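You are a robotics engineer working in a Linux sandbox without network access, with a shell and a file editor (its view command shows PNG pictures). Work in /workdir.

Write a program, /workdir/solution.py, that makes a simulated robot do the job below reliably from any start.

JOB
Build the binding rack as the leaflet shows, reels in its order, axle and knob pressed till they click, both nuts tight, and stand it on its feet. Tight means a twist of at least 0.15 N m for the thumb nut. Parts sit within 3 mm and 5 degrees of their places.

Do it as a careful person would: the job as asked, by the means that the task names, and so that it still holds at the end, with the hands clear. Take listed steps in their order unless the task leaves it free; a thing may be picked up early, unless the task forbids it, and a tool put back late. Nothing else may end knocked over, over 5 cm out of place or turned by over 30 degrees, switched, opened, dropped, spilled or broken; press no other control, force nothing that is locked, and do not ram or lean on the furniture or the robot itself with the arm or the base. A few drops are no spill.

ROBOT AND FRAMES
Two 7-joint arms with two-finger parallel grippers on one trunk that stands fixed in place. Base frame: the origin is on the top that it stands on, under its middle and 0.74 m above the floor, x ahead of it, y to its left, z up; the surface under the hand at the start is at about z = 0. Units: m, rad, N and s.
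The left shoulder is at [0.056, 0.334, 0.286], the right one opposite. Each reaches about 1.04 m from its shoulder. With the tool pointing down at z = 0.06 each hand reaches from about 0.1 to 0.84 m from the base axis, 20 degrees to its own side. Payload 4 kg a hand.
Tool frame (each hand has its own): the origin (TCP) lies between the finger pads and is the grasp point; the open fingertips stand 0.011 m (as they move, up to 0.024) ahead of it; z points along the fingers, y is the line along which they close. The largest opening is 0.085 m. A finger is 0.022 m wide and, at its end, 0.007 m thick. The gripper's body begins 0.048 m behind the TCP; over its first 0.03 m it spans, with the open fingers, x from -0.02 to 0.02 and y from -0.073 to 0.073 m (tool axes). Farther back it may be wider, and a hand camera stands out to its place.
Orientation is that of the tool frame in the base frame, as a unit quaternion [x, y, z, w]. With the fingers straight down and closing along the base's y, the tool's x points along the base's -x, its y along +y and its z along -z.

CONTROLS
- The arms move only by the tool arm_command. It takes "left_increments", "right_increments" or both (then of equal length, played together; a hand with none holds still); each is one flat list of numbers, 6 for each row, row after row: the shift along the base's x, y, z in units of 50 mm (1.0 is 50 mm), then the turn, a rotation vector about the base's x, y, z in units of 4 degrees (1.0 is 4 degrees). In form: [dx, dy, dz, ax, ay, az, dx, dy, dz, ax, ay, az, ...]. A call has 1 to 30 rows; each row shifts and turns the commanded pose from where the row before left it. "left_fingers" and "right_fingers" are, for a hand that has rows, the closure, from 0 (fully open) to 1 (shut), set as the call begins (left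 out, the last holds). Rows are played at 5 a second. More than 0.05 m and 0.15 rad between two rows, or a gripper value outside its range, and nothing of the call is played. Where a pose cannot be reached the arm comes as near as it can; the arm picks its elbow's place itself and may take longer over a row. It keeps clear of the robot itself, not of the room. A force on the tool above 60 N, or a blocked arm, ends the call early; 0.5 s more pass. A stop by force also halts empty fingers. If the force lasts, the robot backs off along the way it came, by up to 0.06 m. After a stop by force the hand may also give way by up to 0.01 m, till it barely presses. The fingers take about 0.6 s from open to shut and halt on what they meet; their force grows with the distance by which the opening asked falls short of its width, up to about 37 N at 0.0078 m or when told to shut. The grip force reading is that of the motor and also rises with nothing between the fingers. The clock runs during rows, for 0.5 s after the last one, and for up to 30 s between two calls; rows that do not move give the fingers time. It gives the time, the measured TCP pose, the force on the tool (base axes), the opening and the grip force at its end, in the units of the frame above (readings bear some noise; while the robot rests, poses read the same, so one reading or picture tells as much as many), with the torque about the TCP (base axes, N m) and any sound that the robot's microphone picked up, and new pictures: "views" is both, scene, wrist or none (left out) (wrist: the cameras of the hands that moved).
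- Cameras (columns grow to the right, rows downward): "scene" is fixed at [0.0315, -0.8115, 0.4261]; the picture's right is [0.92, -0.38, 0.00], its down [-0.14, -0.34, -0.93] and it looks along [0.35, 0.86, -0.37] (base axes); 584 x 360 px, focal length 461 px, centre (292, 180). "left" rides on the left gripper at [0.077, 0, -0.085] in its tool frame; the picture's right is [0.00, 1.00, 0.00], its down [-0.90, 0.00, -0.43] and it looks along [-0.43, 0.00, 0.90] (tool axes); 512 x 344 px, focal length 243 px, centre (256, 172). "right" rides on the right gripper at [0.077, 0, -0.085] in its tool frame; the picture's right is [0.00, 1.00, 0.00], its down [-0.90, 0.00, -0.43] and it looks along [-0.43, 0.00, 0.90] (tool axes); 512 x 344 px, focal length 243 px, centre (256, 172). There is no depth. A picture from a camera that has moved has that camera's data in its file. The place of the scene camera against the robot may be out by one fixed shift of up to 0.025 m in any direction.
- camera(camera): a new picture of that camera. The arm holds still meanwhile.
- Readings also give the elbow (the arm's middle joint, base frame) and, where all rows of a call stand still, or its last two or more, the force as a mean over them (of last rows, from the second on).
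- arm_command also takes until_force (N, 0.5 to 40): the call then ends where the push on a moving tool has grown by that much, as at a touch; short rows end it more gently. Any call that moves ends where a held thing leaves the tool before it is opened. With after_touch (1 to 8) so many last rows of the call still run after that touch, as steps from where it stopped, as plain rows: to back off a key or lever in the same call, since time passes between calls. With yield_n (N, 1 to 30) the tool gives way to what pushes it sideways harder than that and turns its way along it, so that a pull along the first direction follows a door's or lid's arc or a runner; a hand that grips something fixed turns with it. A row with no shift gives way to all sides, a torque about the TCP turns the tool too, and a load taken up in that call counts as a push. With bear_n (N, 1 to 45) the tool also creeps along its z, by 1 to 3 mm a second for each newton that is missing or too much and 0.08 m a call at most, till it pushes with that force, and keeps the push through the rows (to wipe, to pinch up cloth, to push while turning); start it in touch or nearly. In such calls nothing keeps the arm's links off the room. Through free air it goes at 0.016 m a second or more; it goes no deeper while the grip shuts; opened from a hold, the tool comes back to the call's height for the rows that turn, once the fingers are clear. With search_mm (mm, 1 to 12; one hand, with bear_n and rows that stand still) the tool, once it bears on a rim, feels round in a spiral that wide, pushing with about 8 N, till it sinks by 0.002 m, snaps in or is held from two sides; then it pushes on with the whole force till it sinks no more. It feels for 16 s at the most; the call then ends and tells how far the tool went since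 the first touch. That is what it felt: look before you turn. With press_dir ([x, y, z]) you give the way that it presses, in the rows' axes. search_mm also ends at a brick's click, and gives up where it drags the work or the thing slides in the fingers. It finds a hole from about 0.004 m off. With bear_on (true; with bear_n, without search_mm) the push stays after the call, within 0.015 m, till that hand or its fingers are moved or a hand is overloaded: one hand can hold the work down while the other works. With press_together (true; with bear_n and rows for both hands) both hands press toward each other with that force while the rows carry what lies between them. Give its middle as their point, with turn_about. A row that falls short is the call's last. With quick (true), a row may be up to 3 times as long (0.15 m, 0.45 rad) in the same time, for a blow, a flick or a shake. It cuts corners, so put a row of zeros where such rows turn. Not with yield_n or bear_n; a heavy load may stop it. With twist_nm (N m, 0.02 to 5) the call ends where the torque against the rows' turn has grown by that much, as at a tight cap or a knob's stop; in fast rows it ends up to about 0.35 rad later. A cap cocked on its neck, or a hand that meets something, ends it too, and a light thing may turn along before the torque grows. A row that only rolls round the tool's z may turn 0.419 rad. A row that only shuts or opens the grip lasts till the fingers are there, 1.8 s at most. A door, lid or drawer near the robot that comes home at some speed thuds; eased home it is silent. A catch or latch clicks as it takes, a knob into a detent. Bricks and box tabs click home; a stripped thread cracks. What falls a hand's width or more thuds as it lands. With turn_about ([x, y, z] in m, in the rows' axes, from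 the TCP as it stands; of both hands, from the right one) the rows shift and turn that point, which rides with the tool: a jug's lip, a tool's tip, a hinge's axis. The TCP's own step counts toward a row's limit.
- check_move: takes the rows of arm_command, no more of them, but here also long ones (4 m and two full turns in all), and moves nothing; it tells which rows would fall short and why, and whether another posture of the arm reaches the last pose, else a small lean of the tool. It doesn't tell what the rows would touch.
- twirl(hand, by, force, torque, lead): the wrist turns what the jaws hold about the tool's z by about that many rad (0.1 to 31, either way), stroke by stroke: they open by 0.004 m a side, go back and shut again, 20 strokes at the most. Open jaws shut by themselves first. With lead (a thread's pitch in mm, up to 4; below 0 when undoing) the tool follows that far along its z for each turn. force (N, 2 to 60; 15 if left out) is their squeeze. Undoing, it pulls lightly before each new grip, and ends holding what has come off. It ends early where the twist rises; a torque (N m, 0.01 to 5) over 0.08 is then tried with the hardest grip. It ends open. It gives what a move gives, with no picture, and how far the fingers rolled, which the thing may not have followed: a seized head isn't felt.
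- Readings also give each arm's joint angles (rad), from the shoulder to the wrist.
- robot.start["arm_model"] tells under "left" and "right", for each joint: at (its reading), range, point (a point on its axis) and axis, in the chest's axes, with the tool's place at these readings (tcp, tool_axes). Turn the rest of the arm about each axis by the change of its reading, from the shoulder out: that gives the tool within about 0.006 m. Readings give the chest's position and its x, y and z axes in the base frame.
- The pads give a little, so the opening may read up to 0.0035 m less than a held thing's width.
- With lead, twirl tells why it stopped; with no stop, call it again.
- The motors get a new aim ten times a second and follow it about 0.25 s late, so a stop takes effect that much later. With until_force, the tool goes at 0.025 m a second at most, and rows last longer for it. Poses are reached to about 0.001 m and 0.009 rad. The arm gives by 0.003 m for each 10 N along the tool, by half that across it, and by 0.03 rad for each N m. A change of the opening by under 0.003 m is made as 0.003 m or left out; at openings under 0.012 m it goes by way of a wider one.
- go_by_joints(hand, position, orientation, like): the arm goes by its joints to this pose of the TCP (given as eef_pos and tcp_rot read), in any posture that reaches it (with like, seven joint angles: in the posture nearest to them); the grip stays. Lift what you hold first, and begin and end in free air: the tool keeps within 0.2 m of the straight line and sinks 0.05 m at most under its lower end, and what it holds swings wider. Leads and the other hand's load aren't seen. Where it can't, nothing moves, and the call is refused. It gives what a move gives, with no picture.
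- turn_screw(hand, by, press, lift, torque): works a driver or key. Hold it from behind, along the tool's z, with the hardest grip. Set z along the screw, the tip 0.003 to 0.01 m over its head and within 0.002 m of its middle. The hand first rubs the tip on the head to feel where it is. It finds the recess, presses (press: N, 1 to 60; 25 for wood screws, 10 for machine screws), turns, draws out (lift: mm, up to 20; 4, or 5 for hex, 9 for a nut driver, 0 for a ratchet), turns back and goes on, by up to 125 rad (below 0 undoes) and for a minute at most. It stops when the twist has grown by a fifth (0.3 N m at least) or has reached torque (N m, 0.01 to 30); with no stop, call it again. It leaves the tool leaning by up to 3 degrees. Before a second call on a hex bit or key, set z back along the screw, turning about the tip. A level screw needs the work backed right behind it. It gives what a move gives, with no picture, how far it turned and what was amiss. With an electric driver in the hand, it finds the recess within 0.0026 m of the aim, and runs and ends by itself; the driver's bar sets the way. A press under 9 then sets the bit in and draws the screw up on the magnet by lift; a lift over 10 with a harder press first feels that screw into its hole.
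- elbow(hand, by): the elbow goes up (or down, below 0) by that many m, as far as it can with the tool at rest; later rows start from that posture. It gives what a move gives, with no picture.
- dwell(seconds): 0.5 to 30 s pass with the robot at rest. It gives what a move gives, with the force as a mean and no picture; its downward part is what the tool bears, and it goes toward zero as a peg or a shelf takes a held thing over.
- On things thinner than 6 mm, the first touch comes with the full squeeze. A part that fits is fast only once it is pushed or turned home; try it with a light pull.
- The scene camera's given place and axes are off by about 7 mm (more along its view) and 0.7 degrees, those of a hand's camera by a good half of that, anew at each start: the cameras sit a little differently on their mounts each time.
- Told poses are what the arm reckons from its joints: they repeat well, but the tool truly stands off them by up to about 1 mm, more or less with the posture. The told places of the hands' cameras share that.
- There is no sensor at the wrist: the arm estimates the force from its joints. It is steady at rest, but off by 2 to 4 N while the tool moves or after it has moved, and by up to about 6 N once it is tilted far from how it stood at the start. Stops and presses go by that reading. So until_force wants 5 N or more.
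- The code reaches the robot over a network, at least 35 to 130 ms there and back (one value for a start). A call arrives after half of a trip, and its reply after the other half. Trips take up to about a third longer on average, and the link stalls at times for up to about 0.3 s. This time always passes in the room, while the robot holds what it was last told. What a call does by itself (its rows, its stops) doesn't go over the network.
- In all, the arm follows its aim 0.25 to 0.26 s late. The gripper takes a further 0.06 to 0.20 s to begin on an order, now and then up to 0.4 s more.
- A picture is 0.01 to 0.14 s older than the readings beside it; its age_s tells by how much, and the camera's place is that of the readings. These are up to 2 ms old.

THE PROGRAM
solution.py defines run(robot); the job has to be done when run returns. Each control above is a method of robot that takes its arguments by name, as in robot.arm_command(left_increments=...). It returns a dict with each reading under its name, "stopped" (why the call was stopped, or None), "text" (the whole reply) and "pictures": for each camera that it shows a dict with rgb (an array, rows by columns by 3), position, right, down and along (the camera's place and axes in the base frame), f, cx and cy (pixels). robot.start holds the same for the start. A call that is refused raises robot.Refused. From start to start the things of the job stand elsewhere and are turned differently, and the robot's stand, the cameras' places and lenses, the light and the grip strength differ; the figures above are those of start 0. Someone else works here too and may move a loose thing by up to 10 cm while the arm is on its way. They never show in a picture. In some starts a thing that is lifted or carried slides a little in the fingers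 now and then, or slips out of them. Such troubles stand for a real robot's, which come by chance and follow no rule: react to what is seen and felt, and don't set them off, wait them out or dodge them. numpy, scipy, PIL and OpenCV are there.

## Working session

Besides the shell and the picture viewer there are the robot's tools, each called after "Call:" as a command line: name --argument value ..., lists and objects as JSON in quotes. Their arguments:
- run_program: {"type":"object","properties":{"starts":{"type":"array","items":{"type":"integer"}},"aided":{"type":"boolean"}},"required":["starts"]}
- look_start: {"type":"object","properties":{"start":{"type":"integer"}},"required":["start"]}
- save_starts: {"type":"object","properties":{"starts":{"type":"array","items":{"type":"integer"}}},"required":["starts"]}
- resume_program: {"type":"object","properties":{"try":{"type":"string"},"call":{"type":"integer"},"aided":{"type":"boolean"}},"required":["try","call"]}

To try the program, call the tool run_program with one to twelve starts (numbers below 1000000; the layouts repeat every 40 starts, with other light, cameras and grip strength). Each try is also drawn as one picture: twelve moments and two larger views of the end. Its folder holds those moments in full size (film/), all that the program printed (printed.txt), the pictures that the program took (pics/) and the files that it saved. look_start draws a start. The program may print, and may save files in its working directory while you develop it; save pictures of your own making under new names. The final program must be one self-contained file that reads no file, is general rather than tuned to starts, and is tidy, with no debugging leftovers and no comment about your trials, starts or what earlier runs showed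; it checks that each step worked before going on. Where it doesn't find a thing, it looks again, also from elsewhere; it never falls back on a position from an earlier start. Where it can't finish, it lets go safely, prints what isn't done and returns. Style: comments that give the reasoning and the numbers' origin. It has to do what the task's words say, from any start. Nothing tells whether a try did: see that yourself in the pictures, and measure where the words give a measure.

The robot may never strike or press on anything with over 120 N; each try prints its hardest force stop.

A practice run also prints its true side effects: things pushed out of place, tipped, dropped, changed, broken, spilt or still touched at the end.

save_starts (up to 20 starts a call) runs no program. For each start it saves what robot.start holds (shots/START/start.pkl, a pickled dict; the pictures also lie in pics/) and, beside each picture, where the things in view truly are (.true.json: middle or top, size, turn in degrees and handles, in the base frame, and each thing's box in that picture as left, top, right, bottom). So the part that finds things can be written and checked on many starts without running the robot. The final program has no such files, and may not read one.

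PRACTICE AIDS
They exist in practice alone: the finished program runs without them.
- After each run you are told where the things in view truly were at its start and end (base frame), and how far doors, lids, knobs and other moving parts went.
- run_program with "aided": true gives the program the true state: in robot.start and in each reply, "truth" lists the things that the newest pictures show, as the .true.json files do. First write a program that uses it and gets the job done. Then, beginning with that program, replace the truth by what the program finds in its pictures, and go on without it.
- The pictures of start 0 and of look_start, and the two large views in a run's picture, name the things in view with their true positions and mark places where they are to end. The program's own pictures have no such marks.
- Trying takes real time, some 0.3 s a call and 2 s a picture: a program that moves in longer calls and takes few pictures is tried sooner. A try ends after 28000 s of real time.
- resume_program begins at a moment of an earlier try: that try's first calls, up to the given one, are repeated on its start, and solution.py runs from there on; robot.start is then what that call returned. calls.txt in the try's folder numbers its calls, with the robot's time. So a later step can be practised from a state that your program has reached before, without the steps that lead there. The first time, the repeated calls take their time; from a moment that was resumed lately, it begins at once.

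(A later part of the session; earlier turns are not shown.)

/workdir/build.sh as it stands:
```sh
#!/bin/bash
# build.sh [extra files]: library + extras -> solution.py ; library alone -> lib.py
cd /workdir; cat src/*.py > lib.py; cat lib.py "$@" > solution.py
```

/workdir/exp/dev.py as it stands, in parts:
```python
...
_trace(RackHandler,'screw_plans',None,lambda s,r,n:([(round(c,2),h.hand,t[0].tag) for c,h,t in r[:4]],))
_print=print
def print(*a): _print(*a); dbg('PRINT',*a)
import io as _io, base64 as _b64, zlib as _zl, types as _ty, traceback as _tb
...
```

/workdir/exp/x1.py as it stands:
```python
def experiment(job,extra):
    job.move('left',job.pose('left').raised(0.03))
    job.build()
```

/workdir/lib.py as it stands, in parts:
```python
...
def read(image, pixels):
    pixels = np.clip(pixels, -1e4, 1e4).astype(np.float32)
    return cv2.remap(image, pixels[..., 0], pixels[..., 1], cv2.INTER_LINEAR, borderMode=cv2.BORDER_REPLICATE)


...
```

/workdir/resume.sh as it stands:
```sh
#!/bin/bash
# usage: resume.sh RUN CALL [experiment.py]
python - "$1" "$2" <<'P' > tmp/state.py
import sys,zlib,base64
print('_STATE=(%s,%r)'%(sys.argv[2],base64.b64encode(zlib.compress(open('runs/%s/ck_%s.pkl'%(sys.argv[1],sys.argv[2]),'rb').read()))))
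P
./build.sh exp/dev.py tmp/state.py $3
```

Call:
resume_program --try "019_start2" --call 623 --aided true

```text
start 2: the program crashed; ended at 837 s after 1 calls; force stops 0; side effects: br nut0 is still touched; picture: runs/022_start2/film.png
truly, at the start (base frame, m): rack frame middle [0.39, 0.083, 0.107], turned -87.0 degrees; spacer ring middle [0.471, -0.274, 0.005], turned 38.0 degrees; binding reel middle [0.221, -0.153, 0.015], turned 92.0 degrees; spacer ring middle [0.345, -0.116, 0.005], turned 119.0 degrees; binding reel middle [0.214, -0.072, 0.015], turned -110.0 degrees; spacer ring middle [0.484, 0.149, 0.005], turned 7.0 degrees; binding reel middle [0.306, -0.248, 0.015], turned -67.0 degrees; spacer ring middle [0.127, -0.198, 0.005], turned -21.0 degrees; binding reel middle [0.388, -0.256, 0.015], turned 0.0 degrees; spacer ring middle [0.447, -0.173, 0.005], turned 167.0 degrees; rail sleeve middle [0.419, 0.429, 0.06], turned -100.0 degrees; rail sleeve middle [0.41, 0.38, 0.06], turned -100.0 degrees; rail sleeve middle [0.401, 0.33, 0.06], turned -100.0 degrees; rail sleeve middle [0.392, 0.281, 0.06], turned -100.0 degrees; end cheek middle [0.181, 0.111, 0.007], turned -86.0 degrees; reel axle middle [0.429, 0.481, 0.11], turned -100.0 degrees
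truly, at the end (base frame, m): rack frame middle [0.395, 0.082, 0.107], turned -91.0 degrees; binding reel middle [0.428, 0.081, 0.042], turned -74.0 degrees; binding reel middle [0.428, 0.081, 0.082], turned -153.0 degrees; binding reel middle [0.428, 0.081, 0.122], turned -127.0 degrees; binding reel middle [0.428, 0.081, 0.161], turned -1.0 degrees; rail sleeve middle [0.353, 0.03, 0.145], turned -155.0 degrees; rail sleeve middle [0.354, 0.134, 0.145], turned -140.0 degrees; rail sleeve middle [0.353, 0.029, 0.058], turned 157.0 degrees; rail sleeve middle [0.355, 0.135, 0.058], turned 7.0 degrees; end cheek middle [0.395, 0.082, 0.194], turned -91.0 degrees; reel axle middle [0.428, 0.081, 0.108], turned -151.0 degrees; thumb nut middle [0.356, 0.133, 0.251], turned 21.0 degrees; thumb nut middle [0.316, 0.248, 0.007], turned 114.0 degrees; axle knob middle [0.456, -0.029, 0.01], turned 110.0 degrees; rack leaflet middle [0.628, 0.027, 0.133], turned -90.0 degrees; rail holder middle [0.409, 0.382, 0.02], turned -101.0 degrees
^^^
  File "solution.py", line 858, in move
    stopped = self.rows(hand, np.outer(shares, change), **({'until_force': touch} if touch else {}))
  File "solution.py", line 842, in rows
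    stopped = self.call('arm_command', **options)
  File "solution.py", line 2178, in _call2
    dbg(' ',_N[0],'t%.0f'%o['t'],'r%.0f'%(_tm.time()-_T0),control[:5],h[0],n or '',{a:(round(b,2) if isinstance(b,float) else b) for a,b in k.items() if a not in('hand','position','orientation','like') and 'incr' not in a} or '',np.array(o[h+'_eef_pos']),'F',np.array(o[h+'_ft_force']),'w',o[h+'_gripper_width'],('dq %.2f'%np.abs(np.array(k['like'])-self.joints(h)).max()) if 'like' in k else '',ex or '')
    ~~~^^^^^^^^^^^^^^^^^^^^^^^^^^^^^^^^^^^^^^^^^^^^^^^^^^^^^^^^^^^^^^^^^^^^^^^^^^^^^^^^^^^^^^^^^^^^^^^^^^^^^^^^^^^^^^^^^^^^^^^^^^^^^^^^^^^^^^^^^^^^^^^^^^^^^^^^^^^^^^^^^^^^^^^^^^^^^^^^^^^^^^^^^^^^^^^^^^^^^^^^^^^^^^^^^^^^^^^^^^^^^^^^^^^^^^^^^^^^^^^^^^^^^^^^^^^^^^^^^^^^^^^^^^^^^^^^^^^^^^^^^^^^^^^^^^^^^^^^^^^^^^^^^^^^^^^^^^^^^^^^^^^^^^^^^^^^^^^^^^^^^^^^^^^^^^^^^^^^^^^^^^^^^^^^^^^^^^^^^^^^^^^^^^^^^^^^^^^^^^
  File "solution.py", line 2167, in dbg
    def dbg(*a): print(*a,file=_LOG,flush=True)
                 ~~~~~^^^^^^^^^^^^^^^^^^^^^^^^^
TypeError: print() got an unexpected keyword argument 'file'

During handling of the above exception, another exception occurred:

Traceback (most recent call last):
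  File "solution.py", line 2271, in run
    except Exception: dbg(_tb.format_exc(limit=-3)); print('EXC',_tb.format_exc().splitlines()[-1])
                      ~~~^^^^^^^^^^^^^^^^^^^^^^^^^^
  File "solution.py", line 2167, in dbg
    def dbg(*a): print(*a,file=_LOG,flush=True)
                 ~~~~~^^^^^^^^^^^^^^^^^^^^^^^^^
TypeError: print() got an unexpected keyword argument 'file'

During handling of the above exception, another exception occurred:

Traceback (most recent call last):
  File "solution.py", line 2272, in run
    finally: dbg('real %.0f s, cpu %.0f s'%(_tm.time()-_T0,_tm.process_time()))
             ~~~^^^^^^^^^^^^^^^^^^^^^^^^^^^^^^^^^^^^^^^^^^^^^^^^^^^^^^^^^^^^^^^
  File "solution.py", line 2167, in dbg
    def dbg(*a): print(*a,file=_LOG,flush=True)
                 ~~~~~^^^^^^^^^^^^^^^^^^^^^^^^^
TypeError: print() got an unexpected keyword argument 'file'
```

```bash
cd /workdir && sed -i 's/^def dbg(\*a): print(\*a,file=_LOG,flush=True)/_print=print\ndef dbg(*a): _print(*a,file=_LOG,flush=True)/' exp/dev.py && python - <<'P'
s=open('/workdir/exp/dev.py').read()
s=s.replace("_print=print\ndef print(*a)","def print(*a)")
open('/workdir/exp/dev.py','w').write(s)
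P
grep -n "_print" exp/dev.py; ./resume.sh 019_start2 623 exp/x1.py
```

```text
5:np.set_printoptions(precision=4, suppress=True, linewidth=170)
7:_print=print
8:def dbg(*a): _print(*a,file=_LOG,flush=True)
75:def print(*a): _print(*a); dbg('PRINT',*a)
```

Call:
resume_program --try "019_start2" --call 623 --aided true

```text
start 2: the program ran to its end; ended at 1378 s after 368 calls; force stops 0; side effects: none; picture: runs/023_start2/film.png
truly, at the start (base frame, m): rack frame middle [0.39, 0.083, 0.107], turned -87.0 degrees; spacer ring middle [0.471, -0.274, 0.005], turned 38.0 degrees; binding reel middle [0.221, -0.153, 0.015], turned 92.0 degrees; spacer ring middle [0.345, -0.116, 0.005], turned 119.0 degrees; binding reel middle [0.214, -0.072, 0.015], turned -110.0 degrees; spacer ring middle [0.484, 0.149, 0.005], turned 7.0 degrees; binding reel middle [0.306, -0.248, 0.015], turned -67.0 degrees; spacer ring middle [0.127, -0.198, 0.005], turned -21.0 degrees; binding reel middle [0.388, -0.256, 0.015], turned 0.0 degrees; spacer ring middle [0.447, -0.173, 0.005], turned 167.0 degrees; rail sleeve middle [0.419, 0.429, 0.06], turned -100.0 degrees; rail sleeve middle [0.41, 0.38, 0.06], turned -100.0 degrees; rail sleeve middle [0.401, 0.33, 0.06], turned -100.0 degrees; rail sleeve middle [0.392, 0.281, 0.06], turned -100.0 degrees; end cheek middle [0.181, 0.111, 0.007], turned -86.0 degrees; reel axle middle [0.429, 0.481, 0.11], turned -100.0 degrees
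truly, at the end (base frame, m): 
Mishap: the knob did not click
Mishap: the knob did not click
Mishap: the knob did not click
Mishap: the knob did not click
Mishap: the knob did not click
Mishap: the knob did not click
Mishap: the knob did not click
Mishap: the knob did not click
EXC <run_path>.Trouble: that did not get better with more tries
```

```bash
cd /workdir && cut -c1-230 runs/023_start2/dev.txt | head -190
```

```text
  624 t836 r10 arm_c l 4  [0.3561 0.1329 0.272 ] F [ 1.3  0.6 -0.5] w 0.0239  
## ckpt 624 step 15
## ckpt 624 lower 15
  625 t838 r11 go_by l   [0.3549 0.1327 0.2817] F [ 0.3  0.5 -2.7] w 0.0239 dq 0.04 
    measure_hold v627 nut None 15/1.00 15/1.00 15/1.00 15/1.00 15/1.00 15/1.00 moved [-0.2  0.3  0.2] turn [0.1 0.1 0. ] est-true [-1.5  1.4 -2.7] tilt 4
    measure v627 frame True 195/0.79 195/0.80 195/0.80 moved [ 0.2  0.4 -0. ] turn [-0.  -0.   0.2] est-true [-0.7 -0.   0. ] tilt 0 dyaw 0.2
  628 t840 r15 arm_c l 4  [0.3552 0.1322 0.2567] F [ 0.2 -0.1 -1. ] w 0.0239  
  629 t841 r16 arm_c l 3  [0.356  0.1333 0.25  ] F [ 0.2  0.4 -0.7] w 0.0239  
  631 t844 r29 arm_c l 8 {'until_force': 7.0} [0.3563 0.1334 0.2355] F [ 0.2 -0.8  0.8] w 0.0239  ["stopped in row 6 (left hand): the force on the tool changed by as much as was asked; the commanded pose now lies on the row's line
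    lower -> nut off seat [0.7 0.3 3.9] cpu 0
  632 t845 r35 arm_c l 1 {'left_fingers': 0.54} [0.3563 0.1334 0.2355] F [ 0.6 -0.8  0.2] w 0.0393  
  633 t846 r36 arm_c l 4  [0.356  0.1333 0.2568] F [-0.2  0.5 -0.5] w 0.0393  
  634 t847 r37 arm_c l 4  [0.3553 0.1327 0.2822] F [ 0.7  0.7 -2.5] w 0.0393  
## ckpt 634 tighten 15
    screw_plans -> [(np.float64(0.78), 'right', 4.6), (np.float64(0.8), 'right', 4.6), (np.float64(1.27), 'right', 4.6), (np.float64(1.3), 'right', 4.6)] cpu 2
  635 t853 r41 go_by l   [0.2366 0.5066 0.4499] F [ 0.5  0.6 -1.6] w 0.0393 dq 0.07 
  636 t854 r42 arm_c r 1 {'right_fingers': 0.62} [ 0.2371 -0.507   0.4494] F [ 0.1 -2.3  0.2] w 0.0317  
  637 t858 r44 go_by r   [ 0.402  -0.0576  0.1458] F [ 0.7 -2.3 -1. ] w 0.0317 dq 0.01 
== grasp_rack right lean 55 [ 0.0617 -0.0684  0.0832] cost 0.27 route 3 frame [0.4273 0.0815 0.    ] yaw -91
    measure v639 frame True 366/0.74 366/0.74 366/0.74 moved [2. 0. 0.] turn [-0.   0.  -0.6] est-true [0.3 1.  0. ] tilt 0 dyaw -0.3
  640 t860 r46 arm_c r 5  [ 0.3823 -0.022   0.1176] F [-0.3 -2.2 -0.2] w 0.0317  
  641 t864 r47 arm_c r 14 {'until_force': 10.0} [0.3595 0.021  0.0833] F [ 0.4 -1.8  0.1] w 0.0317  
  642 t865 r48 arm_c r 3  [0.3598 0.0208 0.0833] F [ 0.  -1.5  0. ] w 0.0317  
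  644 t867 r57 arm_c r 1 {'right_fingers': 1.0} [0.3596 0.0208 0.0834] F [ 0.  -1.3  0.6] w 0.0187  
  645 t873 r139 go_by l   [0.3539 0.1347 0.2792] F [ 0.5 -0.2 -0.3] w 0.0393 dq 0.01 
    measure v647 frame True 284/0.69 283/0.71 283/0.71 moved [-0.  -1.1 -0. ] turn [-0.   0.   0.1] est-true [ 0.3 -0.1  0. ] tilt 0 dyaw -0.2
  648 t877 r197 arm_c l 13 {'until_force': 10.0} [0.3565 0.1334 0.2295] F [-0.3 -0.5 -0.8] w 0.0393  
  649 t878 r213 arm_c l 3  [0.3564 0.1336 0.2296] F [-0.8 -0.8 -0.8] w 0.0393  
  651 t880 r240 arm_c l 1 {'left_fingers': 1.0} [0.3562 0.1338 0.2296] F [-1.6  0.6  0. ] w 0.0255  
  653 t886 r325 arm_c l 13 {'twist_nm': 0.25} [0.3565 0.1341 0.2288] F [-0.3  0.   2.4] w 0.0255  
  654 t887 r341 arm_c l 1 {'left_fingers': 0.53} [0.3565 0.1341 0.2283] F [ 0.4 -0.4 -0.3] w 0.0403  
  655 t892 r396 arm_c l 13  [0.3565 0.1338 0.2285] F [ 1.2 -0.3 -1.7] w 0.0403  
  656 t893 r412 arm_c l 3  [0.3561 0.1339 0.2293] F [ 0.4 -0.4 -1.4] w 0.0403  
  658 t894 r434 arm_c l 1 {'left_fingers': 1.0} [0.3561 0.1338 0.229 ] F [ 1.2 -0.2 -1. ] w 0.0247  
  660 t900 r524 arm_c l 13 {'twist_nm': 0.25} [0.3564 0.134  0.2277] F [ 0.7 -2.  -0.3] w 0.0239  
  661 t900 r536 arm_c l 1 {'left_fingers': 0.53} [0.3564 0.1338 0.2275] F [-0.2 -1.3 -0.7] w 0.04  
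  662 t905 r576 arm_c l 13  [0.3563 0.1335 0.2276] F [ 0.   0.7 -0.3] w 0.04  
  663 t906 r591 arm_c l 3  [0.3566 0.1338 0.2287] F [ 0.2  0.2 -0.9] w 0.04  
  665 t908 r617 arm_c l 2  [0.3563 0.1339 0.2303] F [-0.3  0.9 -1.2] w 0.04  
  667 t909 r644 arm_c l 2  [0.3564 0.1341 0.2293] F [-0.1  0.9 -0.9] w 0.04  
  669 t911 r671 arm_c l 1 {'left_fingers': 1.0} [0.3562 0.1342 0.2294] F [ 0.   0.5 -0.2] w 0.0247  
  671 t916 r741 arm_c l 13 {'twist_nm': 0.25} [0.3568 0.1346 0.2284] F [0.9 1.5 2.4] w 0.0239  
  672 t918 r757 arm_c l 1 {'left_fingers': 0.53} [0.3566 0.1343 0.2271] F [ 0.4  0.4 -0.8] w 0.04  
  673 t922 r795 arm_c l 13  [0.3562 0.1334 0.2276] F [ 1.1 -0.3 -0.5] w 0.04  
  674 t923 r807 arm_c l 3  [0.3565 0.1343 0.229 ] F [ 1.  -0.3 -0.7] w 0.04  
  676 t925 r838 arm_c l 1 {'left_fingers': 1.0} [0.3567 0.1341 0.229 ] F [ 1.8 -0.6 -0.5] w 0.0247  
  678 t931 r925 arm_c l 13 {'twist_nm': 0.25} [0.3565 0.1349 0.2281] F [-0.6  0.3  1.3] w 0.0239  
  679 t932 r938 arm_c l 1 {'left_fingers': 0.53} [0.3566 0.1348 0.2271] F [ 0.1  0.4 -0.3] w 0.0403  
  680 t936 r988 arm_c l 13  [0.3567 0.1344 0.2277] F [ 0.9 -0.2 -0.9] w 0.04  
  681 t938 r1005 arm_c l 3  [0.3564 0.1336 0.2288] F [ 0.8  0.1 -1.4] w 0.04  
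  683 t940 r1034 arm_c l 1 {'left_fingers': 1.0} [0.3565 0.1338 0.2289] F [ 0.8  0.5 -0.9] w 0.0252  
  685 t945 r1104 arm_c l 13 {'twist_nm': 0.25} [0.3559 0.1339 0.228 ] F [-0.1  1.1 -0.3] w 0.0239  
  686 t946 r1118 arm_c l 1 {'left_fingers': 0.53} [0.3559 0.1338 0.228 ] F [ 0.5 -0.2 -0.1] w 0.0403  
  687 t950 r1167 arm_c l 13  [0.3564 0.133  0.228 ] F [-0.4  0.2 -0.9] w 0.0403  
  688 t952 r1181 arm_c l 3  [0.3568 0.1348 0.2289] F [ 0.1 -0.3 -1.4] w 0.04  
  690 t953 r1204 arm_c l 2  [0.3562 0.1338 0.2296] F [ 0.4 -0.1 -1.1] w 0.04  
  692 t955 r1234 arm_c l 1 {'left_fingers': 1.0} [0.356  0.1341 0.2295] F [ 0.   0.7 -1.1] w 0.0252  
  694 t961 r1310 arm_c l 13 {'twist_nm': 0.25} [0.3567 0.1341 0.2285] F [-0.5  3.1  2.5] w 0.0239  
  695 t962 r1326 arm_c l 1 {'left_fingers': 0.53} [0.3566 0.1341 0.2284] F [0.4 1.2 0.7] w 0.04  
  696 t966 r1366 arm_c l 13  [0.3562 0.1331 0.2284] F [-0.2 -0.6 -1.7] w 0.04  
  697 t967 r1383 arm_c l 3  [0.3566 0.1342 0.2283] F [ 0.1 -0.7 -1.6] w 0.04  
  699 t969 r1406 arm_c l 2  [0.3567 0.134  0.2296] F [ 0.5 -0.8 -0.7] w 0.04  
  701 t971 r1433 arm_c l 1 {'left_fingers': 1.0} [0.357  0.134  0.2296] F [ 1.5 -1.3 -0.5] w 0.0247  
  703 t976 r1506 arm_c l 13 {'twist_nm': 0.25} [0.3566 0.1344 0.2287] F [ 0.  0. -1.] w 0.0239  
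  704 t977 r1518 arm_c l 1 {'left_fingers': 0.53} [0.3566 0.1335 0.2286] F [ 0.8  0.3 -0.8] w 0.04  
  705 t981 r1562 arm_c l 13  [0.3564 0.1336 0.2286] F [-0.2  0.1  0.7] w 0.04  
  706 t982 r1578 arm_c l 3  [0.3564 0.134  0.2286] F [ 0.4 -0.1  0.1] w 0.04  
  708 t984 r1604 arm_c l 2  [0.3565 0.1337 0.2296] F [ 0.4  0.1 -0.6] w 0.04  
  710 t986 r1632 arm_c l 1 {'left_fingers': 1.0} [0.3565 0.1338 0.2296] F [ 0.1  0.3 -0.2] w 0.0247  
  712 t991 r1702 arm_c l 13 {'twist_nm': 0.25} [0.3571 0.1344 0.2286] F [ 3.   0.1 -0.2] w 0.0239  
  713 t992 r1715 arm_c l 1 {'left_fingers': 0.53} [0.356  0.1338 0.2285] F [ 1.6 -1.2 -0.8] w 0.04  
  714 t996 r1753 arm_c l 13  [0.3566 0.1334 0.2284] F [ 0.7 -0.7 -0.2] w 0.04  
  715 t997 r1767 arm_c l 3  [0.3562 0.1338 0.2285] F [ 0.4 -1.  -0.4] w 0.04  
  717 t999 r1790 arm_c l 2  [0.3563 0.1339 0.23  ] F [ 0.8 -0.6 -0.7] w 0.04  
  719 t1001 r1813 arm_c l 1 {'left_fingers': 1.0} [0.3566 0.1338 0.23  ] F [ 2.4 -1.3 -0.4] w 0.0252  
  721 t1003 r1836 arm_c l 13 {'twist_nm': 0.25} [0.3553 0.1337 0.2297] F [-1.8 -0.6 -0.6] w 0.0239  ['stopped in row 3 (left hand): the torque grew by the amount asked; the commanded pose is now the measured one']
  722 t1004 r1845 arm_c l 1 {'left_fingers': 0.53} [0.3568 0.1337 0.2296] F [ 0.6  0.7 -0.7] w 0.0403  
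  723 t1005 r1855 arm_c l 3  [0.3565 0.1336 0.2298] F [ 0.2 -0.4 -0.9] w 0.0403  
  724 t1006 r1863 arm_c l 3  [0.3564 0.1344 0.229 ] F [-0.1 -0.4 -1. ] w 0.0403  
  726 t1008 r1879 arm_c l 1 {'left_fingers': 1.0} [0.3563 0.1346 0.2291] F [ 0.2  0.3 -0.8] w 0.0252  
  728 t1010 r1896 arm_c l 22 {'twist_nm': 0.25} [0.3575 0.1347 0.229 ] F [ 0.9 -0.4 -0.6] w 0.0252  ['stopped in row 2 (left hand): the torque grew by the amount asked; the commanded pose is now the measured one']
  729 t1011 r1904 arm_c l 1 {'left_fingers': 0.53} [0.357  0.1348 0.2289] F [ 0.4 -0.4 -0.9] w 0.0403  
  730 t1012 r1911 arm_c l 2  [0.357  0.1347 0.2289] F [-0.4  0.1 -0.9] w 0.0403  
  731 t1014 r1926 arm_c l 7  [0.3571 0.1347 0.2797] F [ 1.  -0.5 -1.2] w 0.0403  
  732 t1015 r1935 arm_c l 3  [0.354  0.1348 0.2797] F [ 1.1 -0.6 -0.6] w 0.0403  
  733 t1022 r1988 go_by l   [0.2366 0.5066 0.4503] F [ 1.3 -0.4 -1.3] w 0.0403 dq 0.04 
  734 t1023 r1992 arm_c r 1 {'right_fingers': 0.62} [0.3587 0.0213 0.0831] F [-0.9 -1.6 -0.3] w 0.0325  
  735 t1025 r1993 arm_c r 8  [ 0.4032 -0.0577  0.1468] F [-0.5 -0.4 -0.6] w 0.0325  
## ckpt 735 step 16
  736 t1029 r1996 go_by r   [ 0.2367 -0.5073  0.4502] F [ 0.6 -0.9  1. ] w 0.0325 dq 0.03 
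  737 t1032 r1998 go_by l   [0.353  0.2581 0.1587] F [ 1.7  0.9 -2. ] w 0.0403 dq 0.01 
== take nut [0.3153 0.2483 0.    ] left lean 38 side 15 cost 0.19
    measure v739 nut True 29/0.90 29/0.90 29/0.90 moved [ 0.2 -0.2 -0. ] turn [ 0. -0. -0.] est-true [-0.4  0.2 -0.5] tilt 0
  740 t1035 r2001 arm_c l 7  [0.3234 0.2501 0.0735] F [ 1.1  1.4 -1.1] w 0.0403  
    measure v742 nut True 29/0.86 29/0.86 29/0.86 moved [-0.2 -0.  -0. ] turn [ 0. -0. -0.] est-true [-0.7  0.1 -0.5] tilt 0
  743 t1037 r2003 arm_c l 4  [0.3235 0.25   0.0409] F [ 1.4 -0.2 -1.2] w 0.0403  
  744 t1039 r2004 arm_c l 5 {'until_force': 10.0} [0.3233 0.25   0.0287] F [ 1.5  0.7 -1.1] w 0.0403  
  745 t1040 r2005 arm_c l 3  [0.3233 0.2503 0.0288] F [ 1.4  0.8 -0.9] w 0.0403  
  747 t1042 r2006 arm_c l 1 {'left_fingers': 1.0} [0.3235 0.2505 0.0288] F [ 1.7  0.4 -0.5] w 0.0255  
  748 t1044 r2009 arm_c l 6  [0.3235 0.2504 0.0742] F [ 1.   0.  -2.7] w 0.0255  
  749 t1046 r2011 arm_c l 7  [0.3529 0.2584 0.1585] F [ 0.5  1.2 -4.4] w 0.0255  
## ckpt 749 lower 16
  750 t1048 r2014 go_by l   [0.4425 0.1311 0.2756] F [ 0.5  0.5 -1.7] w 0.0255 dq 0.02 
  751 t1049 r2015 go_by l   [0.4263 0.0686 0.2802] F [ 0.9  1.6 -1. ] w 0.0255 dq 0.01 
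    measure_hold v753 nut None 21/0.81 21/0.81 21/0.81 21/0.81 21/0.81 21/0.81 moved [-0.2  0.1  0.1] turn [ 0.  0. -0.] est-true [-1.  -0.7 -0.2] tilt 0
    measure v753 frame True 214/0.76 214/0.77 214/0.77 moved [-0.8 -0.5  0. ] turn [ 0.  -0.  -1.4] est-true [-0.5 -0.7  0. ] tilt 0 dyaw -0.6
  754 t1052 r2018 arm_c l 6  [0.3597 0.0347 0.2551] F [ 1.2  1.5 -0.5] w 0.0255  
  755 t1053 r2020 arm_c l 3  [0.36   0.0346 0.249 ] F [ 0.7  0.8 -1.1] w 0.0255  
  757 t1055 r2029 arm_c l 8 {'until_force': 7.0} [0.3594 0.0343 0.237 ] F [-0.2  1.   0. ] w 0.0255  ["stopped in row 6 (left hand): the force on the tool changed by as much as was asked; the commanded pose now lies on the row's l
    lower -> nut off seat [-0.5 -0.3  6.4] cpu 0
  758 t1056 r2033 arm_c l 1 {'left_fingers': 0.54} [0.3594 0.0343 0.2369] F [-0.2  0.8 -0.6] w 0.0393  
  759 t1058 r2034 arm_c l 4  [0.3599 0.0343 0.2563] F [ 0.2  0.2 -1.7] w 0.0393  
  760 t1059 r2035 arm_c l 6  [0.4267 0.069  0.2801] F [ 0.5  1.1 -0.6] w 0.0393  
## ckpt 760 tighten 16
    screw_plans -> [(np.float64(0.87), 'left', 4.6), (np.float64(0.88), 'left', 4.6), (np.float64(1.09), 'right', 4.6), (np.float64(1.24), 'left', 4.6)] cpu 2
  761 t1063 r2040 arm_c l 1 {'left_fingers': 0.18} [0.4266 0.069  0.2803] F [ 0.5  1.1 -0.6] w 0.0705  
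  762 t1065 r2041 go_by l   [0.4663 0.1693 0.192 ] F [-1.8  0.7  0. ] w 0.0705 dq 0.01 
== grasp_rack left lean 55 [-0.007   0.0026  0.1285] cost 0.12 route 3 frame [0.4285 0.0788 0.    ] yaw -93
    measure v764 frame True 479/0.69 479/0.69 479/0.69 moved [ 0.4  0.2 -0. ] turn [ 0. -0.  0.] est-true [-0.1  0.6  0. ] tilt 0 dyaw 0.4
  765 t1068 r2043 arm_c l 5  [0.4501 0.131  0.1631] F [-0.9  2.5  0.7] w 0.0705  
  766 t1071 r2045 arm_c l 14 {'until_force': 10.0} [0.4324 0.0854 0.1282] F [-1.9  3.2  0.6] w 0.0705  
  767 t1072 r2046 arm_c l 3  [0.4314 0.0863 0.128 ] F [-1.   2.2  0.8] w 0.0705  
  769 t1075 r2061 arm_c l 1 {'left_fingers': 1.0} [0.4315 0.0863 0.1283] F [-1.1  2.2  1. ] w 0.0543  
  770 t1076 r2072 arm_c r 1 {'right_fingers': 0.53} [ 0.2371 -0.507   0.45  ] F [ 0.8 -0.9  1. ] w 0.0403  
  771 t1079 r2112 go_by r   [ 0.4203 -0.287   0.3846] F [-0.3 -0.8  0.1] w 0.0403 dq 0.08 
  772 t1083 r2151 go_by r   [0.3517 0.0305 0.2786] F [ 0.4 -1.6  0.5] w 0.0403 dq 0.08 
    measure v774 frame True 328/0.73 328/0.73 327/0.74 moved [-0.4  0.9  0. ] turn [ 0.   0.  -0.2] est-true [-0.4  1.5  0. ] tilt 0 dyaw 0.2
  775 t1087 r2190 arm_c r 12 {'until_force': 10.0} [0.352  0.0317 0.2296] F [-0.4 -0.7  0.2] w 0.0403  
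  776 t1088 r2201 arm_c r 3  [0.352  0.0315 0.2288] F [-0.4 -0.7 -0.1] w 0.0403  
  778 t1090 r2222 arm_c r 1 {'right_fingers': 1.0} [0.3518 0.0312 0.229 ] F [-0.6 -1.4 -0.2] w 0.0239  
  780 t1096 r2295 arm_c r 13 {'twist_nm': 0.25} [0.3511 0.031  0.228 ] F [-0.1 -1.5  1.9] w 0.0239  
  781 t1097 r2309 arm_c r 1 {'right_fingers': 0.53} [0.3519 0.0309 0.2277] F [ 0.9 -1.3 -0.4] w 0.04  
  782 t1101 r2362 arm_c r 13  [0.3519 0.0309 0.2276] F [ 0.6 -1.3  0.7] w 0.04  
  783 t1102 r2374 arm_c r 3  [0.3527 0.0319 0.2294] F [ 0.5 -0.8  0.3] w 0.04  
  785 t1104 r2392 arm_c r 2  [0.3525 0.0307 0.2292] F [ 0.8 -1.3 -0.3] w 0.04  
  787 t1106 r2410 arm_c r 2  [0.3513 0.0322 0.2293] F [ 0.3 -0.5  0. ] w 0.04  
  789 t1107 r2430 arm_c r 2  [0.3522 0.0309 0.2295] F [-0.9 -1.4 -0.1] w 0.04  
  790 t1108 r2444 arm_c r 1 {'right_fingers': 1.0} [0.3522 0.0308 0.2294] F [-0.8 -1.9 -0.2] w 0.0247  
  792 t1114 r2523 arm_c r 13 {'twist_nm': 0.25} [0.3515 0.031  0.2282] F [-0.6 -1.5 -0.6] w 0.0239  
  793 t1115 r2536 arm_c r 1 {'right_fingers': 0.53} [0.3528 0.0311 0.2283] F [ 0.7 -1.8 -0.2] w 0.04  
  794 t1119 r2594 arm_c r 13  [0.3528 0.0309 0.2285] F [ 0.7 -1.4 -0.6] w 0.04  
  795 t1120 r2606 arm_c r 3  [0.3517 0.032  0.229 ] F [ 0.3 -1.  -1.1] w 0.04  
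  797 t1122 r2624 arm_c r 2  [0.3515 0.031  0.2298] F [ 0.4 -1.9  0. ] w 0.04  
  799 t1124 r2643 arm_c r 2  [0.3527 0.0319 0.2287] F [ 0.2 -1.8  0.1] w 0.04  
  801 t1126 r2662 arm_c r 2  [0.3522 0.0318 0.2292] F [-0.1 -1.3  0.2] w 0.04  
  802 t1127 r2675 arm_c r 1 {'right_fingers': 1.0} [0.3519 0.0315 0.2292] F [-0.7 -2.3  0.6] w 0.0252  
  804 t1132 r2749 arm_c r 13 {'twist_nm': 0.25} [0.3522 0.0312 0.2284] F [-2.  -2.5  0.6] w 0.0239  
  805 t1133 r2760 arm_c r 1 {'right_fingers': 0.53} [0.3525 0.0313 0.2283] F [-0.3 -1.5  0.1] w 0.04  
  806 t1137 r2830 arm_c r 13  [0.3528 0.031  0.2281] F [-0.8 -2.3 -0.4] w 0.04  
  807 t1138 r2844 arm_c r 3  [0.3514 0.0323 0.2288] F [ 0.1 -1.6  0.3] w 0.04  
  809 t1140 r2863 arm_c r 2  [0.3524 0.0308 0.2293] F [ 0.  -0.7  0. ] w 0.04  
  811 t1142 r2885 arm_c r 1 {'right_fingers': 1.0} [0.3523 0.0308 0.2292] F [ 0.  -2.   0.1] w 0.0252  
  813 t1147 r2952 arm_c r 13 {'twist_nm': 0.25} [0.3518 0.0314 0.2283] F [ 0.9 -1.7  0.3] w 0.0239  
  814 t1148 r2962 arm_c r 1 {'right_fingers': 0.53} [0.3518 0.0314 0.2283] F [-0.1 -2.   0.2] w 0.04  
  815 t1152 r3024 arm_c r 13  [0.3518 0.0311 0.2279] F [ 0.  -2.3 -0.2] w 0.04  
  816 t1153 r3039 arm_c r 3  [0.3525 0.0316 0.2291] F [-0.2 -2.2 -1.6] w 0.04  
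  818 t1155 r3060 arm_c r 1 {'right_fingers': 1.0} [0.3517 0.0313 0.23  ] F [-1.3 -2.6 -0.5] w 0.0247  
  820 t1160 r3133 arm_c r 13 {'twist_nm': 0.25} [0.3517 0.0316 0.229 ] F [-2.7 -2.9  1.4] w 0.0239  
  821 t1161 r3145 arm_c r 1 {'right_fingers': 0.53} [0.3526 0.0314 0.2278] F [-0.1 -1.3 -1. ] w 0.04  
  822 t1166 r3195 arm_c r 13  [0.3522 0.0321 0.2274] F [ 0.7 -1.   0. ] w 0.04  
  823 t1167 r3210 arm_c r 3  [0.3521 0.0308 0.2302] F [-0.2 -0.8 -0.8] w 0.04  
  825 t1169 r3231 arm_c r 2  [0.3523 0.0319 0.2292] F [ 0.1 -1.3 -0.6] w 0.04  
  827 t1170 r3254 arm_c r 1 {'right_fingers': 1.0} [0.352  0.0323 0.2297] F [0.  0.2 0.9] w 0.0247  
  829 t1175 r3328 arm_c r 13 {'twist_nm': 0.25} [0.3517 0.0318 0.2285] F [-2.  -1.5  2.5] w 0.0239  
  830 t1176 r3343 arm_c r 1 {'right_fingers': 0.53} [0.3526 0.0314 0.2273] F [ 0.1 -0.9 -0.7] w 0.04  
  831 t1180 r3401 arm_c r 13  [0.3522 0.0312 0.2277] F [ 1.6 -2.2  0.2] w 0.04  
  832 t1182 r3416 arm_c r 3  [0.3521 0.0324 0.2289] F [ 1.2 -1.2 -0.7] w 0.04  
  834 t1183 r3435 arm_c r 2  [0.3522 0.0315 0.2297] F [ 1.  -1.8  0.2] w 0.04  
  836 t1185 r3457 arm_c r 1 {'right_fingers': 1.0} [0.3519 0.0314 0.2296] F [-0.1 -2.3 -0.1] w 0.0247  
  838 t1190 r3529 arm_c r 13 {'twist_nm': 0.25} [0.3515 0.0312 0.2285] F [ 0.7 -1.   0.2] w 0.0239  
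  839 t1192 r3546 arm_c r 1 {'right_fingers': 0.53} [0.3525 0.0309 0.2283] F [-0.2 -1.1 -0.1] w 0.04  
  840 t1196 r3605 arm_c r 13  [0.3526 0.0308 0.2281] F [ 1.3 -0.7 -0.5] w 0.04  
  841 t1197 r3620 arm_c r 3  [0.3514 0.0321 0.2292] F [ 0.5 -1.7 -0.6] w 0.04  
  843 t1199 r3638 arm_c r 2  [0.3519 0.0309 0.2293] F [-0.5 -1.2 -1.2] w 0.04  
  845 t1200 r3659 arm_c r 1 {'right_fingers': 1.0} [0.3516 0.0308 0.2292] F [-1.1 -2.1 -0.9] w 0.0247  
  847 t1208 r3768 arm_c r 13 {'twist_nm': 0.25} [0.3513 0.0317 0.2283] F [-2.  -1.1  0.9] w 0.0239  
  848 t1209 r3780 arm_c r 1 {'right_fingers': 0.53} [0.3522 0.0314 0.2284] F [ 0.5 -1.7  0.5] w 0.04  
  849 t1213 r3836 arm_c r 13  [0.3526 0.0308 0.2272] F [ 0.1 -0.7  0.7] w 0.04  
  850 t1214 r3852 arm_c r 3  [0.3513 0.0325 0.2298] F [ 1.  -1.2  0.4] w 0.04  
  852 t1216 r3874 arm_c r 2  [0.3517 0.0319 0.2289] F [ 1.3 -1.   0.1] w 0.04  
  854 t1218 r3897 arm_c r 1 {'right_fingers': 1.0} [0.3517 0.0318 0.2289] F [ 0.4 -1.4  0.3] w 0.0252  
  856 t1220 r3923 arm_c r 13 {'twist_nm': 0.25} [0.351  0.0323 0.2287] F [ 0.  -3.7  1.3] w 0.0252  ['stopped in row 3 (right hand): the torque grew by the amount asked; the commanded pose is now the measured one']
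  857 t1221 r3933 arm_c r 1 {'right_fingers': 0.53} [0.3506 0.0335 0.2286] F [ 0.1 -1.4 -0.2] w 0.0403  
  858 t1222 r3949 arm_c r 3  [0.3506 0.0335 0.2294] F [ 0.4 -1.6 -1.2] w 0.0403  
  859 t1223 r3964 arm_c r 3  [0.3515 0.0316 0.229 ] F [-0.1 -1.3 -0.2] w 0.0403  
  861 t1225 r3985 arm_c r 1 {'right_fingers': 1.0} [0.3516 0.0316 0.2291] F [ 1.  -0.4 -0.4] w 0.026  
  863 t1227 r4009 arm_c r 22 {'twist_nm': 0.25} [0.3517 0.0316 0.229 ] F [ 1.8 -2.9  0.3] w 0.0255  ['stopped in row 3 (right hand): the torque grew by the amount asked; the commanded pose is now the measured one']
  864 t1228 r4026 arm_c r 1 {'right_fingers': 0.53} [0.3513 0.0319 0.229 ] F [ 1.1 -1.4 -0.8] w 0.0395  
  865 t1229 r4040 arm_c r 2  [0.3512 0.0319 0.229 ] F [ 1.  -1.9 -0.5] w 0.0395  
  866 t1231 r4071 arm_c r 7  [0.3512 0.032  0.2789] F [-0.6 -1.6 -0.6] w 0.0395  
```

View /workdir/runs/023_start2/film.png

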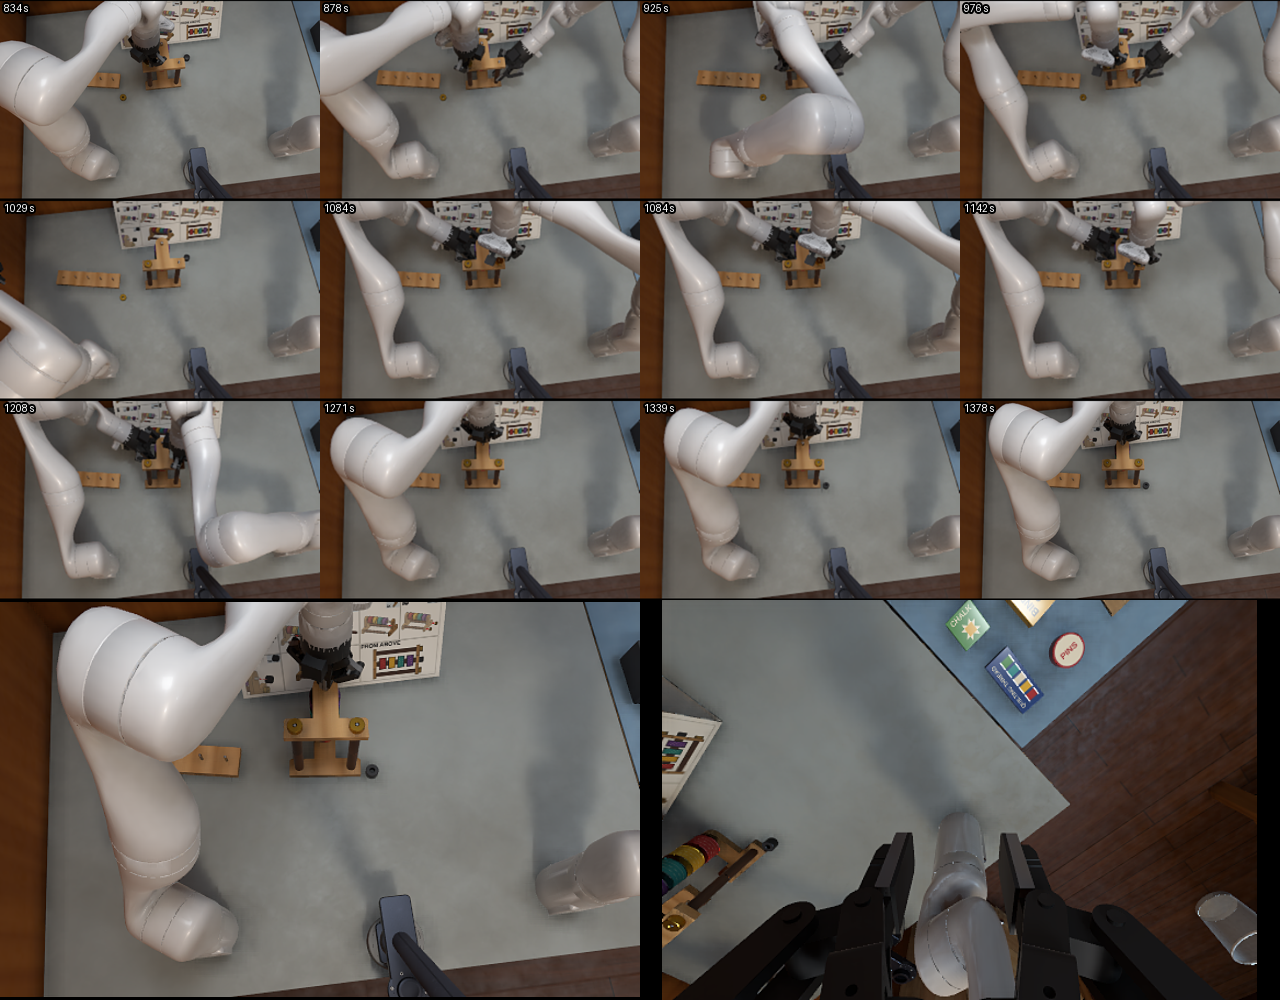

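```bash
cd /workdir && cut -c1-250 runs/023_start2/dev.txt | sed -n 191,262p; tail -2 runs/023_start2/dev.txt
```

```text
  867 t1232 r4085 arm_c r 3  [0.3518 0.0307 0.2796] F [-0.3 -1.3 -1.9] w 0.0395  
  868 t1235 r4126 go_by r   [ 0.4257 -0.2972  0.3578] F [-0.1 -1.4  0.1] w 0.0395 dq 0.01 
  869 t1238 r4165 go_by r   [ 0.2369 -0.507   0.4496] F [ 0.7 -1.1 -0.2] w 0.0395 dq 0.03 
  870 t1239 r4173 arm_c l 1 {'left_fingers': 0.18} [0.4323 0.0849 0.128 ] F [-2.2  2.1  1.5] w 0.0699  
  871 t1242 r4174 arm_c l 8  [0.4668 0.1685 0.1918] F [-2.3  0.8  1.2] w 0.0699  
## ckpt 871 step 17
  872 t1243 r4176 arm_c l 1 {'left_fingers': 0.53} [0.4668 0.1683 0.1918] F [-2.2  0.9  1.1] w 0.04  
  873 t1245 r4177 go_by l   [0.4584 0.1905 0.2318] F [ 0.3  0.1 -1.5] w 0.04 dq 0.01 
  874 t1247 r4178 go_by l   [0.5018 0.0958 0.252 ] F [ 0.1  0.3 -0.7] w 0.04 dq 0.01 
  875 t1249 r4180 go_by l   [ 0.4561 -0.0289  0.1591] F [ 1.4  0.  -0.5] w 0.04 dq 0.02 
== take knob [ 0.4559 -0.0282 -0.    ] left lean 0 side -30 cost 0.61
    measure v877 knob True 31/1.00 31/1.00 31/1.00 moved [ 0.5 -0.8 -0. ] turn [0. 0. 0.] est-true [ 0.4  0.  -0. ] tilt 0
  878 t1252 r4182 arm_c l 7  [ 0.4561 -0.0288  0.0738] F [ 1.4 -2.3 -0.5] w 0.04  
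    measure v880 knob True 31/0.97 31/0.94 31/0.94 moved [ 0.5 -0.6 -0. ] turn [0. 0. 0.] est-true [ 0.9 -0.6 -0. ] tilt 0
  881 t1254 r4184 arm_c l 4  [ 0.4568 -0.0293  0.0412] F [-0.2 -0.5  0.6] w 0.04  
  882 t1256 r4185 arm_c l 5 {'until_force': 10.0} [ 0.4567 -0.0296  0.0293] F [ 0.3 -1.1  0. ] w 0.04  
  883 t1257 r4186 arm_c l 3  [ 0.4565 -0.0293  0.029 ] F [ 0.8 -0.3 -0.5] w 0.04  
  885 t1258 r4187 arm_c l 1 {'left_fingers': 1.0} [ 0.4565 -0.0294  0.029 ] F [ 0.8 -0.2 -0.3] w 0.0255  
  886 t1260 r4189 arm_c l 6  [ 0.4569 -0.0297  0.0747] F [ 2.2 -1.  -1.9] w 0.0255  
  887 t1262 r4191 arm_c l 7  [ 0.4553 -0.0281  0.1597] F [ 2.1 -0.8 -1.2] w 0.0255  
## ckpt 887 lower 17
  888 t1264 r4193 go_by l   [0.4229 0.0195 0.2507] F [ 0.  -0.5 -1. ] w 0.0255 dq 0.00 
  889 t1265 r4195 go_by l   [0.4275 0.0812 0.281 ] F [-0.7 -1.5 -0.4] w 0.0255 dq 0.01 
    measure_hold v891 knob None 18/0.44 18/0.50 18/0.50 19/0.95 19/0.95 19/0.95 moved [-3.6  1.  -5.4] turn [ 1.8  5.8 -0. ] est-true [-2.8  0.8 -5.6] tilt 0
    measure v891 frame True 244/0.72 245/0.71 246/0.71 moved [ 0. -1.  0.] turn [-0. -0. -3.] est-true [-0.4  0.5  0. ] tilt 0 dyaw 0.1
  892 t1267 r4198 go_by l   [0.4167 0.0824 0.2867] F [ 0.  -0.5  0.3] w 0.0255 dq 0.02 
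    measure_hold v894 knob None 19/1.00 19/1.00 19/1.00 19/1.00 19/1.00 19/1.00 moved [-0.2  0.1  0. ] turn [ 0.   0.1 -0. ] est-true [-3.1  0.8 -6.2] tilt 6
    measure v894 frame True 225/0.72 227/0.70 227/0.70 moved [-0.3 -0.2  0. ] turn [-0.  -0.  -0.2] est-true [-0.7  0.3  0. ] tilt 0 dyaw -0.1
  895 t1270 r4201 arm_c l 4  [0.4295 0.0766 0.2614] F [-0.9 -1.4  1.1] w 0.0255  
  896 t1271 r4203 arm_c l 3  [0.428  0.077  0.2552] F [-0.8 -0.7  0.3] w 0.0255  
  898 t1272 r4205 arm_c l 2  [0.4292 0.0756 0.2541] F [-1.2 -0.4 -1. ] w 0.0255  
  900 t1274 r4207 arm_c l 2  [0.4289 0.0769 0.2545] F [-1.  -0.4  0. ] w 0.0255  
  902 t1276 r4214 arm_c l 8 {'until_force': 7.0} [0.4293 0.0768 0.2444] F [-1.1 -0.5  0.3] w 0.0255  ["stopped in row 5 (left hand): the force on the tool changed by as much as was asked; the commanded pose now lies on the row's line, as far along as
    lower -> knob off seat [0.5 0.2 7.8] cpu 1
  903 t1278 r4219 arm_c l 1 {'left_fingers': 0.54} [0.4279 0.0769 0.2442] F [-0.8 -0.1  0. ] w 0.0395  ['heard: thud']
  904 t1279 r4220 arm_c l 4  [0.4289 0.0769 0.262 ] F [-1.1  0.3 -1.9] w 0.0395  
  905 t1280 r4221 arm_c l 4  [0.4163 0.0826 0.2864] F [ 0.9 -1.  -0.5] w 0.0395  
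## ckpt 905 press_home 17
  906 t1282 r4222 go_by l   [0.4279 0.0767 0.3013] F [-0.2 -0.1 -0.8] w 0.0395 dq 0.01 
    measure v908 frame True 344/0.74 344/0.74 344/0.74 moved [ 0.5 -0.   0. ] turn [-0.   0.   0.2] 
  909 t1284 r4224 arm_c l 1 {'left_fingers': 1.0} [0.4278 0.0769 0.3014] F [-0.3 -0.1 -0.8] w 0.0  
  910 t1285 r4226 arm_c l 4  [0.4286 0.0765 0.2714] F [ 0.9  0.1 -1. ] w 0.0  
  912 t1289 r4229 arm_c l 11 {'until_force': 7.0} [0.4288 0.0765 0.2395] F [ 0.2 -1.4  0.3] w 0.0  
PRINT Mishap: the knob did not click
  913 t1290 r4230 arm_c l 1 {'left_fingers': 1.0} [0.4289 0.0764 0.2397] F [ 0.2 -1.4  0.3] w 0.0  
  914 t1292 r4232 arm_c l 8  [0.4293 0.0771 0.301 ] F [-0.6 -1.3 -1.8] w 0.0  
  915 t1293 r4233 arm_c l 3  [0.4276 0.0762 0.3017] F [-0.4 -0.3 -2. ] w 0.0  
## ckpt 915 step 17
## ckpt 915 press_home 17
  916 t1294 r4234 go_by l   [0.4289 0.0774 0.3021] F [-0.6 -0.5 -1.9] w 0.0 dq 0.01 
    measure v918 frame True 273/0.70 273/0.71 273/0.71 moved [-0.3  0.1  0. ] turn [-0.   0.  -0.2] 
  919 t1296 r4236 arm_c l 1 {'left_fingers': 1.0} [0.4288 0.0773 0.3021] F [-0.6 -0.5 -1.9] w 0.0  
  920 t1297 r4237 arm_c l 4  [0.4278 0.0762 0.2709] F [ 0.5  0.8 -0.2] w 0.0  
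  922 t1299 r4238 arm_c l 2  [0.4285 0.0768 0.271 ] F [0.3 0.4 0.3] w 0.0  
  924 t1302 r4241 arm_c l 11 {'until_force': 7.0} [0.4286 0.0768 0.2388] F [ 0.7 -0.5  0.4] w 0.0  
PRINT Mishap: the knob did not click
  925 t1303 r4242 arm_c l 1 {'left_fingers': 1.0} [0.4286 0.0767 0.239 ] F [ 0.8 -0.6  0.4] w 0.0  
  926 t1305 r4243 arm_c l 8  [0.4288 0.0768 0.3016] F [ 0.3 -0.5 -0.1] w 0.0  
  927 t1306 r4244 arm_c l 3  [0.4286 0.0769 0.3014] F [ 0.  -0.6 -0.4] w 0.0  
## ckpt 927 step 17
## ckpt 927 press_home 17
  928 t1307 r4245 go_by l   [0.4287 0.0768 0.3014] F [ 0.  -0.6 -0.4] w 0.0 dq 0.02 
    measure v930 frame True 274/0.70 274/0.70 274/0.70 moved [ 0.1 -0.4  0. ] turn [-0.   0.   0.1] 
  931 t1309 r4247 arm_c l 1 {'left_fingers': 1.0} [0.4287 0.0768 0.3014] F [ 0.  -0.6 -0.4] w 0.0  
  932 t1310 r4248 arm_c l 4  [0.428  0.0765 0.2715] F [ 0.3 -0.3  0. ] w 0.0  
  934 t1314 r4251 arm_c l 11 {'until_force': 7.0} [0.4279 0.0764 0.2397] F [0.8 0.1 0.6] w 0.0  
PRINT Mishap: the knob did not click
  935 t1315 r4252 arm_c l 1 {'left_fingers': 1.0} [0.428  0.0763 0.2399] F [0.8 0.  0.6] w 0.0  
  936 t1317 r4254 arm_c l 8  [0.428  0.0765 0.3014] F [ 0.9 -0.2 -0.8] w 0.0  
  937 t1318 r4255 arm_c l 3  [0.4279 0.0766 0.3009] F [ 0.6 -0.2 -0.3] w 0.0  
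## ckpt 937 step 17
## ckpt 937 press_home 17
PRINT EXC <run_path>.Trouble: that did not get better with more tries
real 4318 s, cpu 13 s
```

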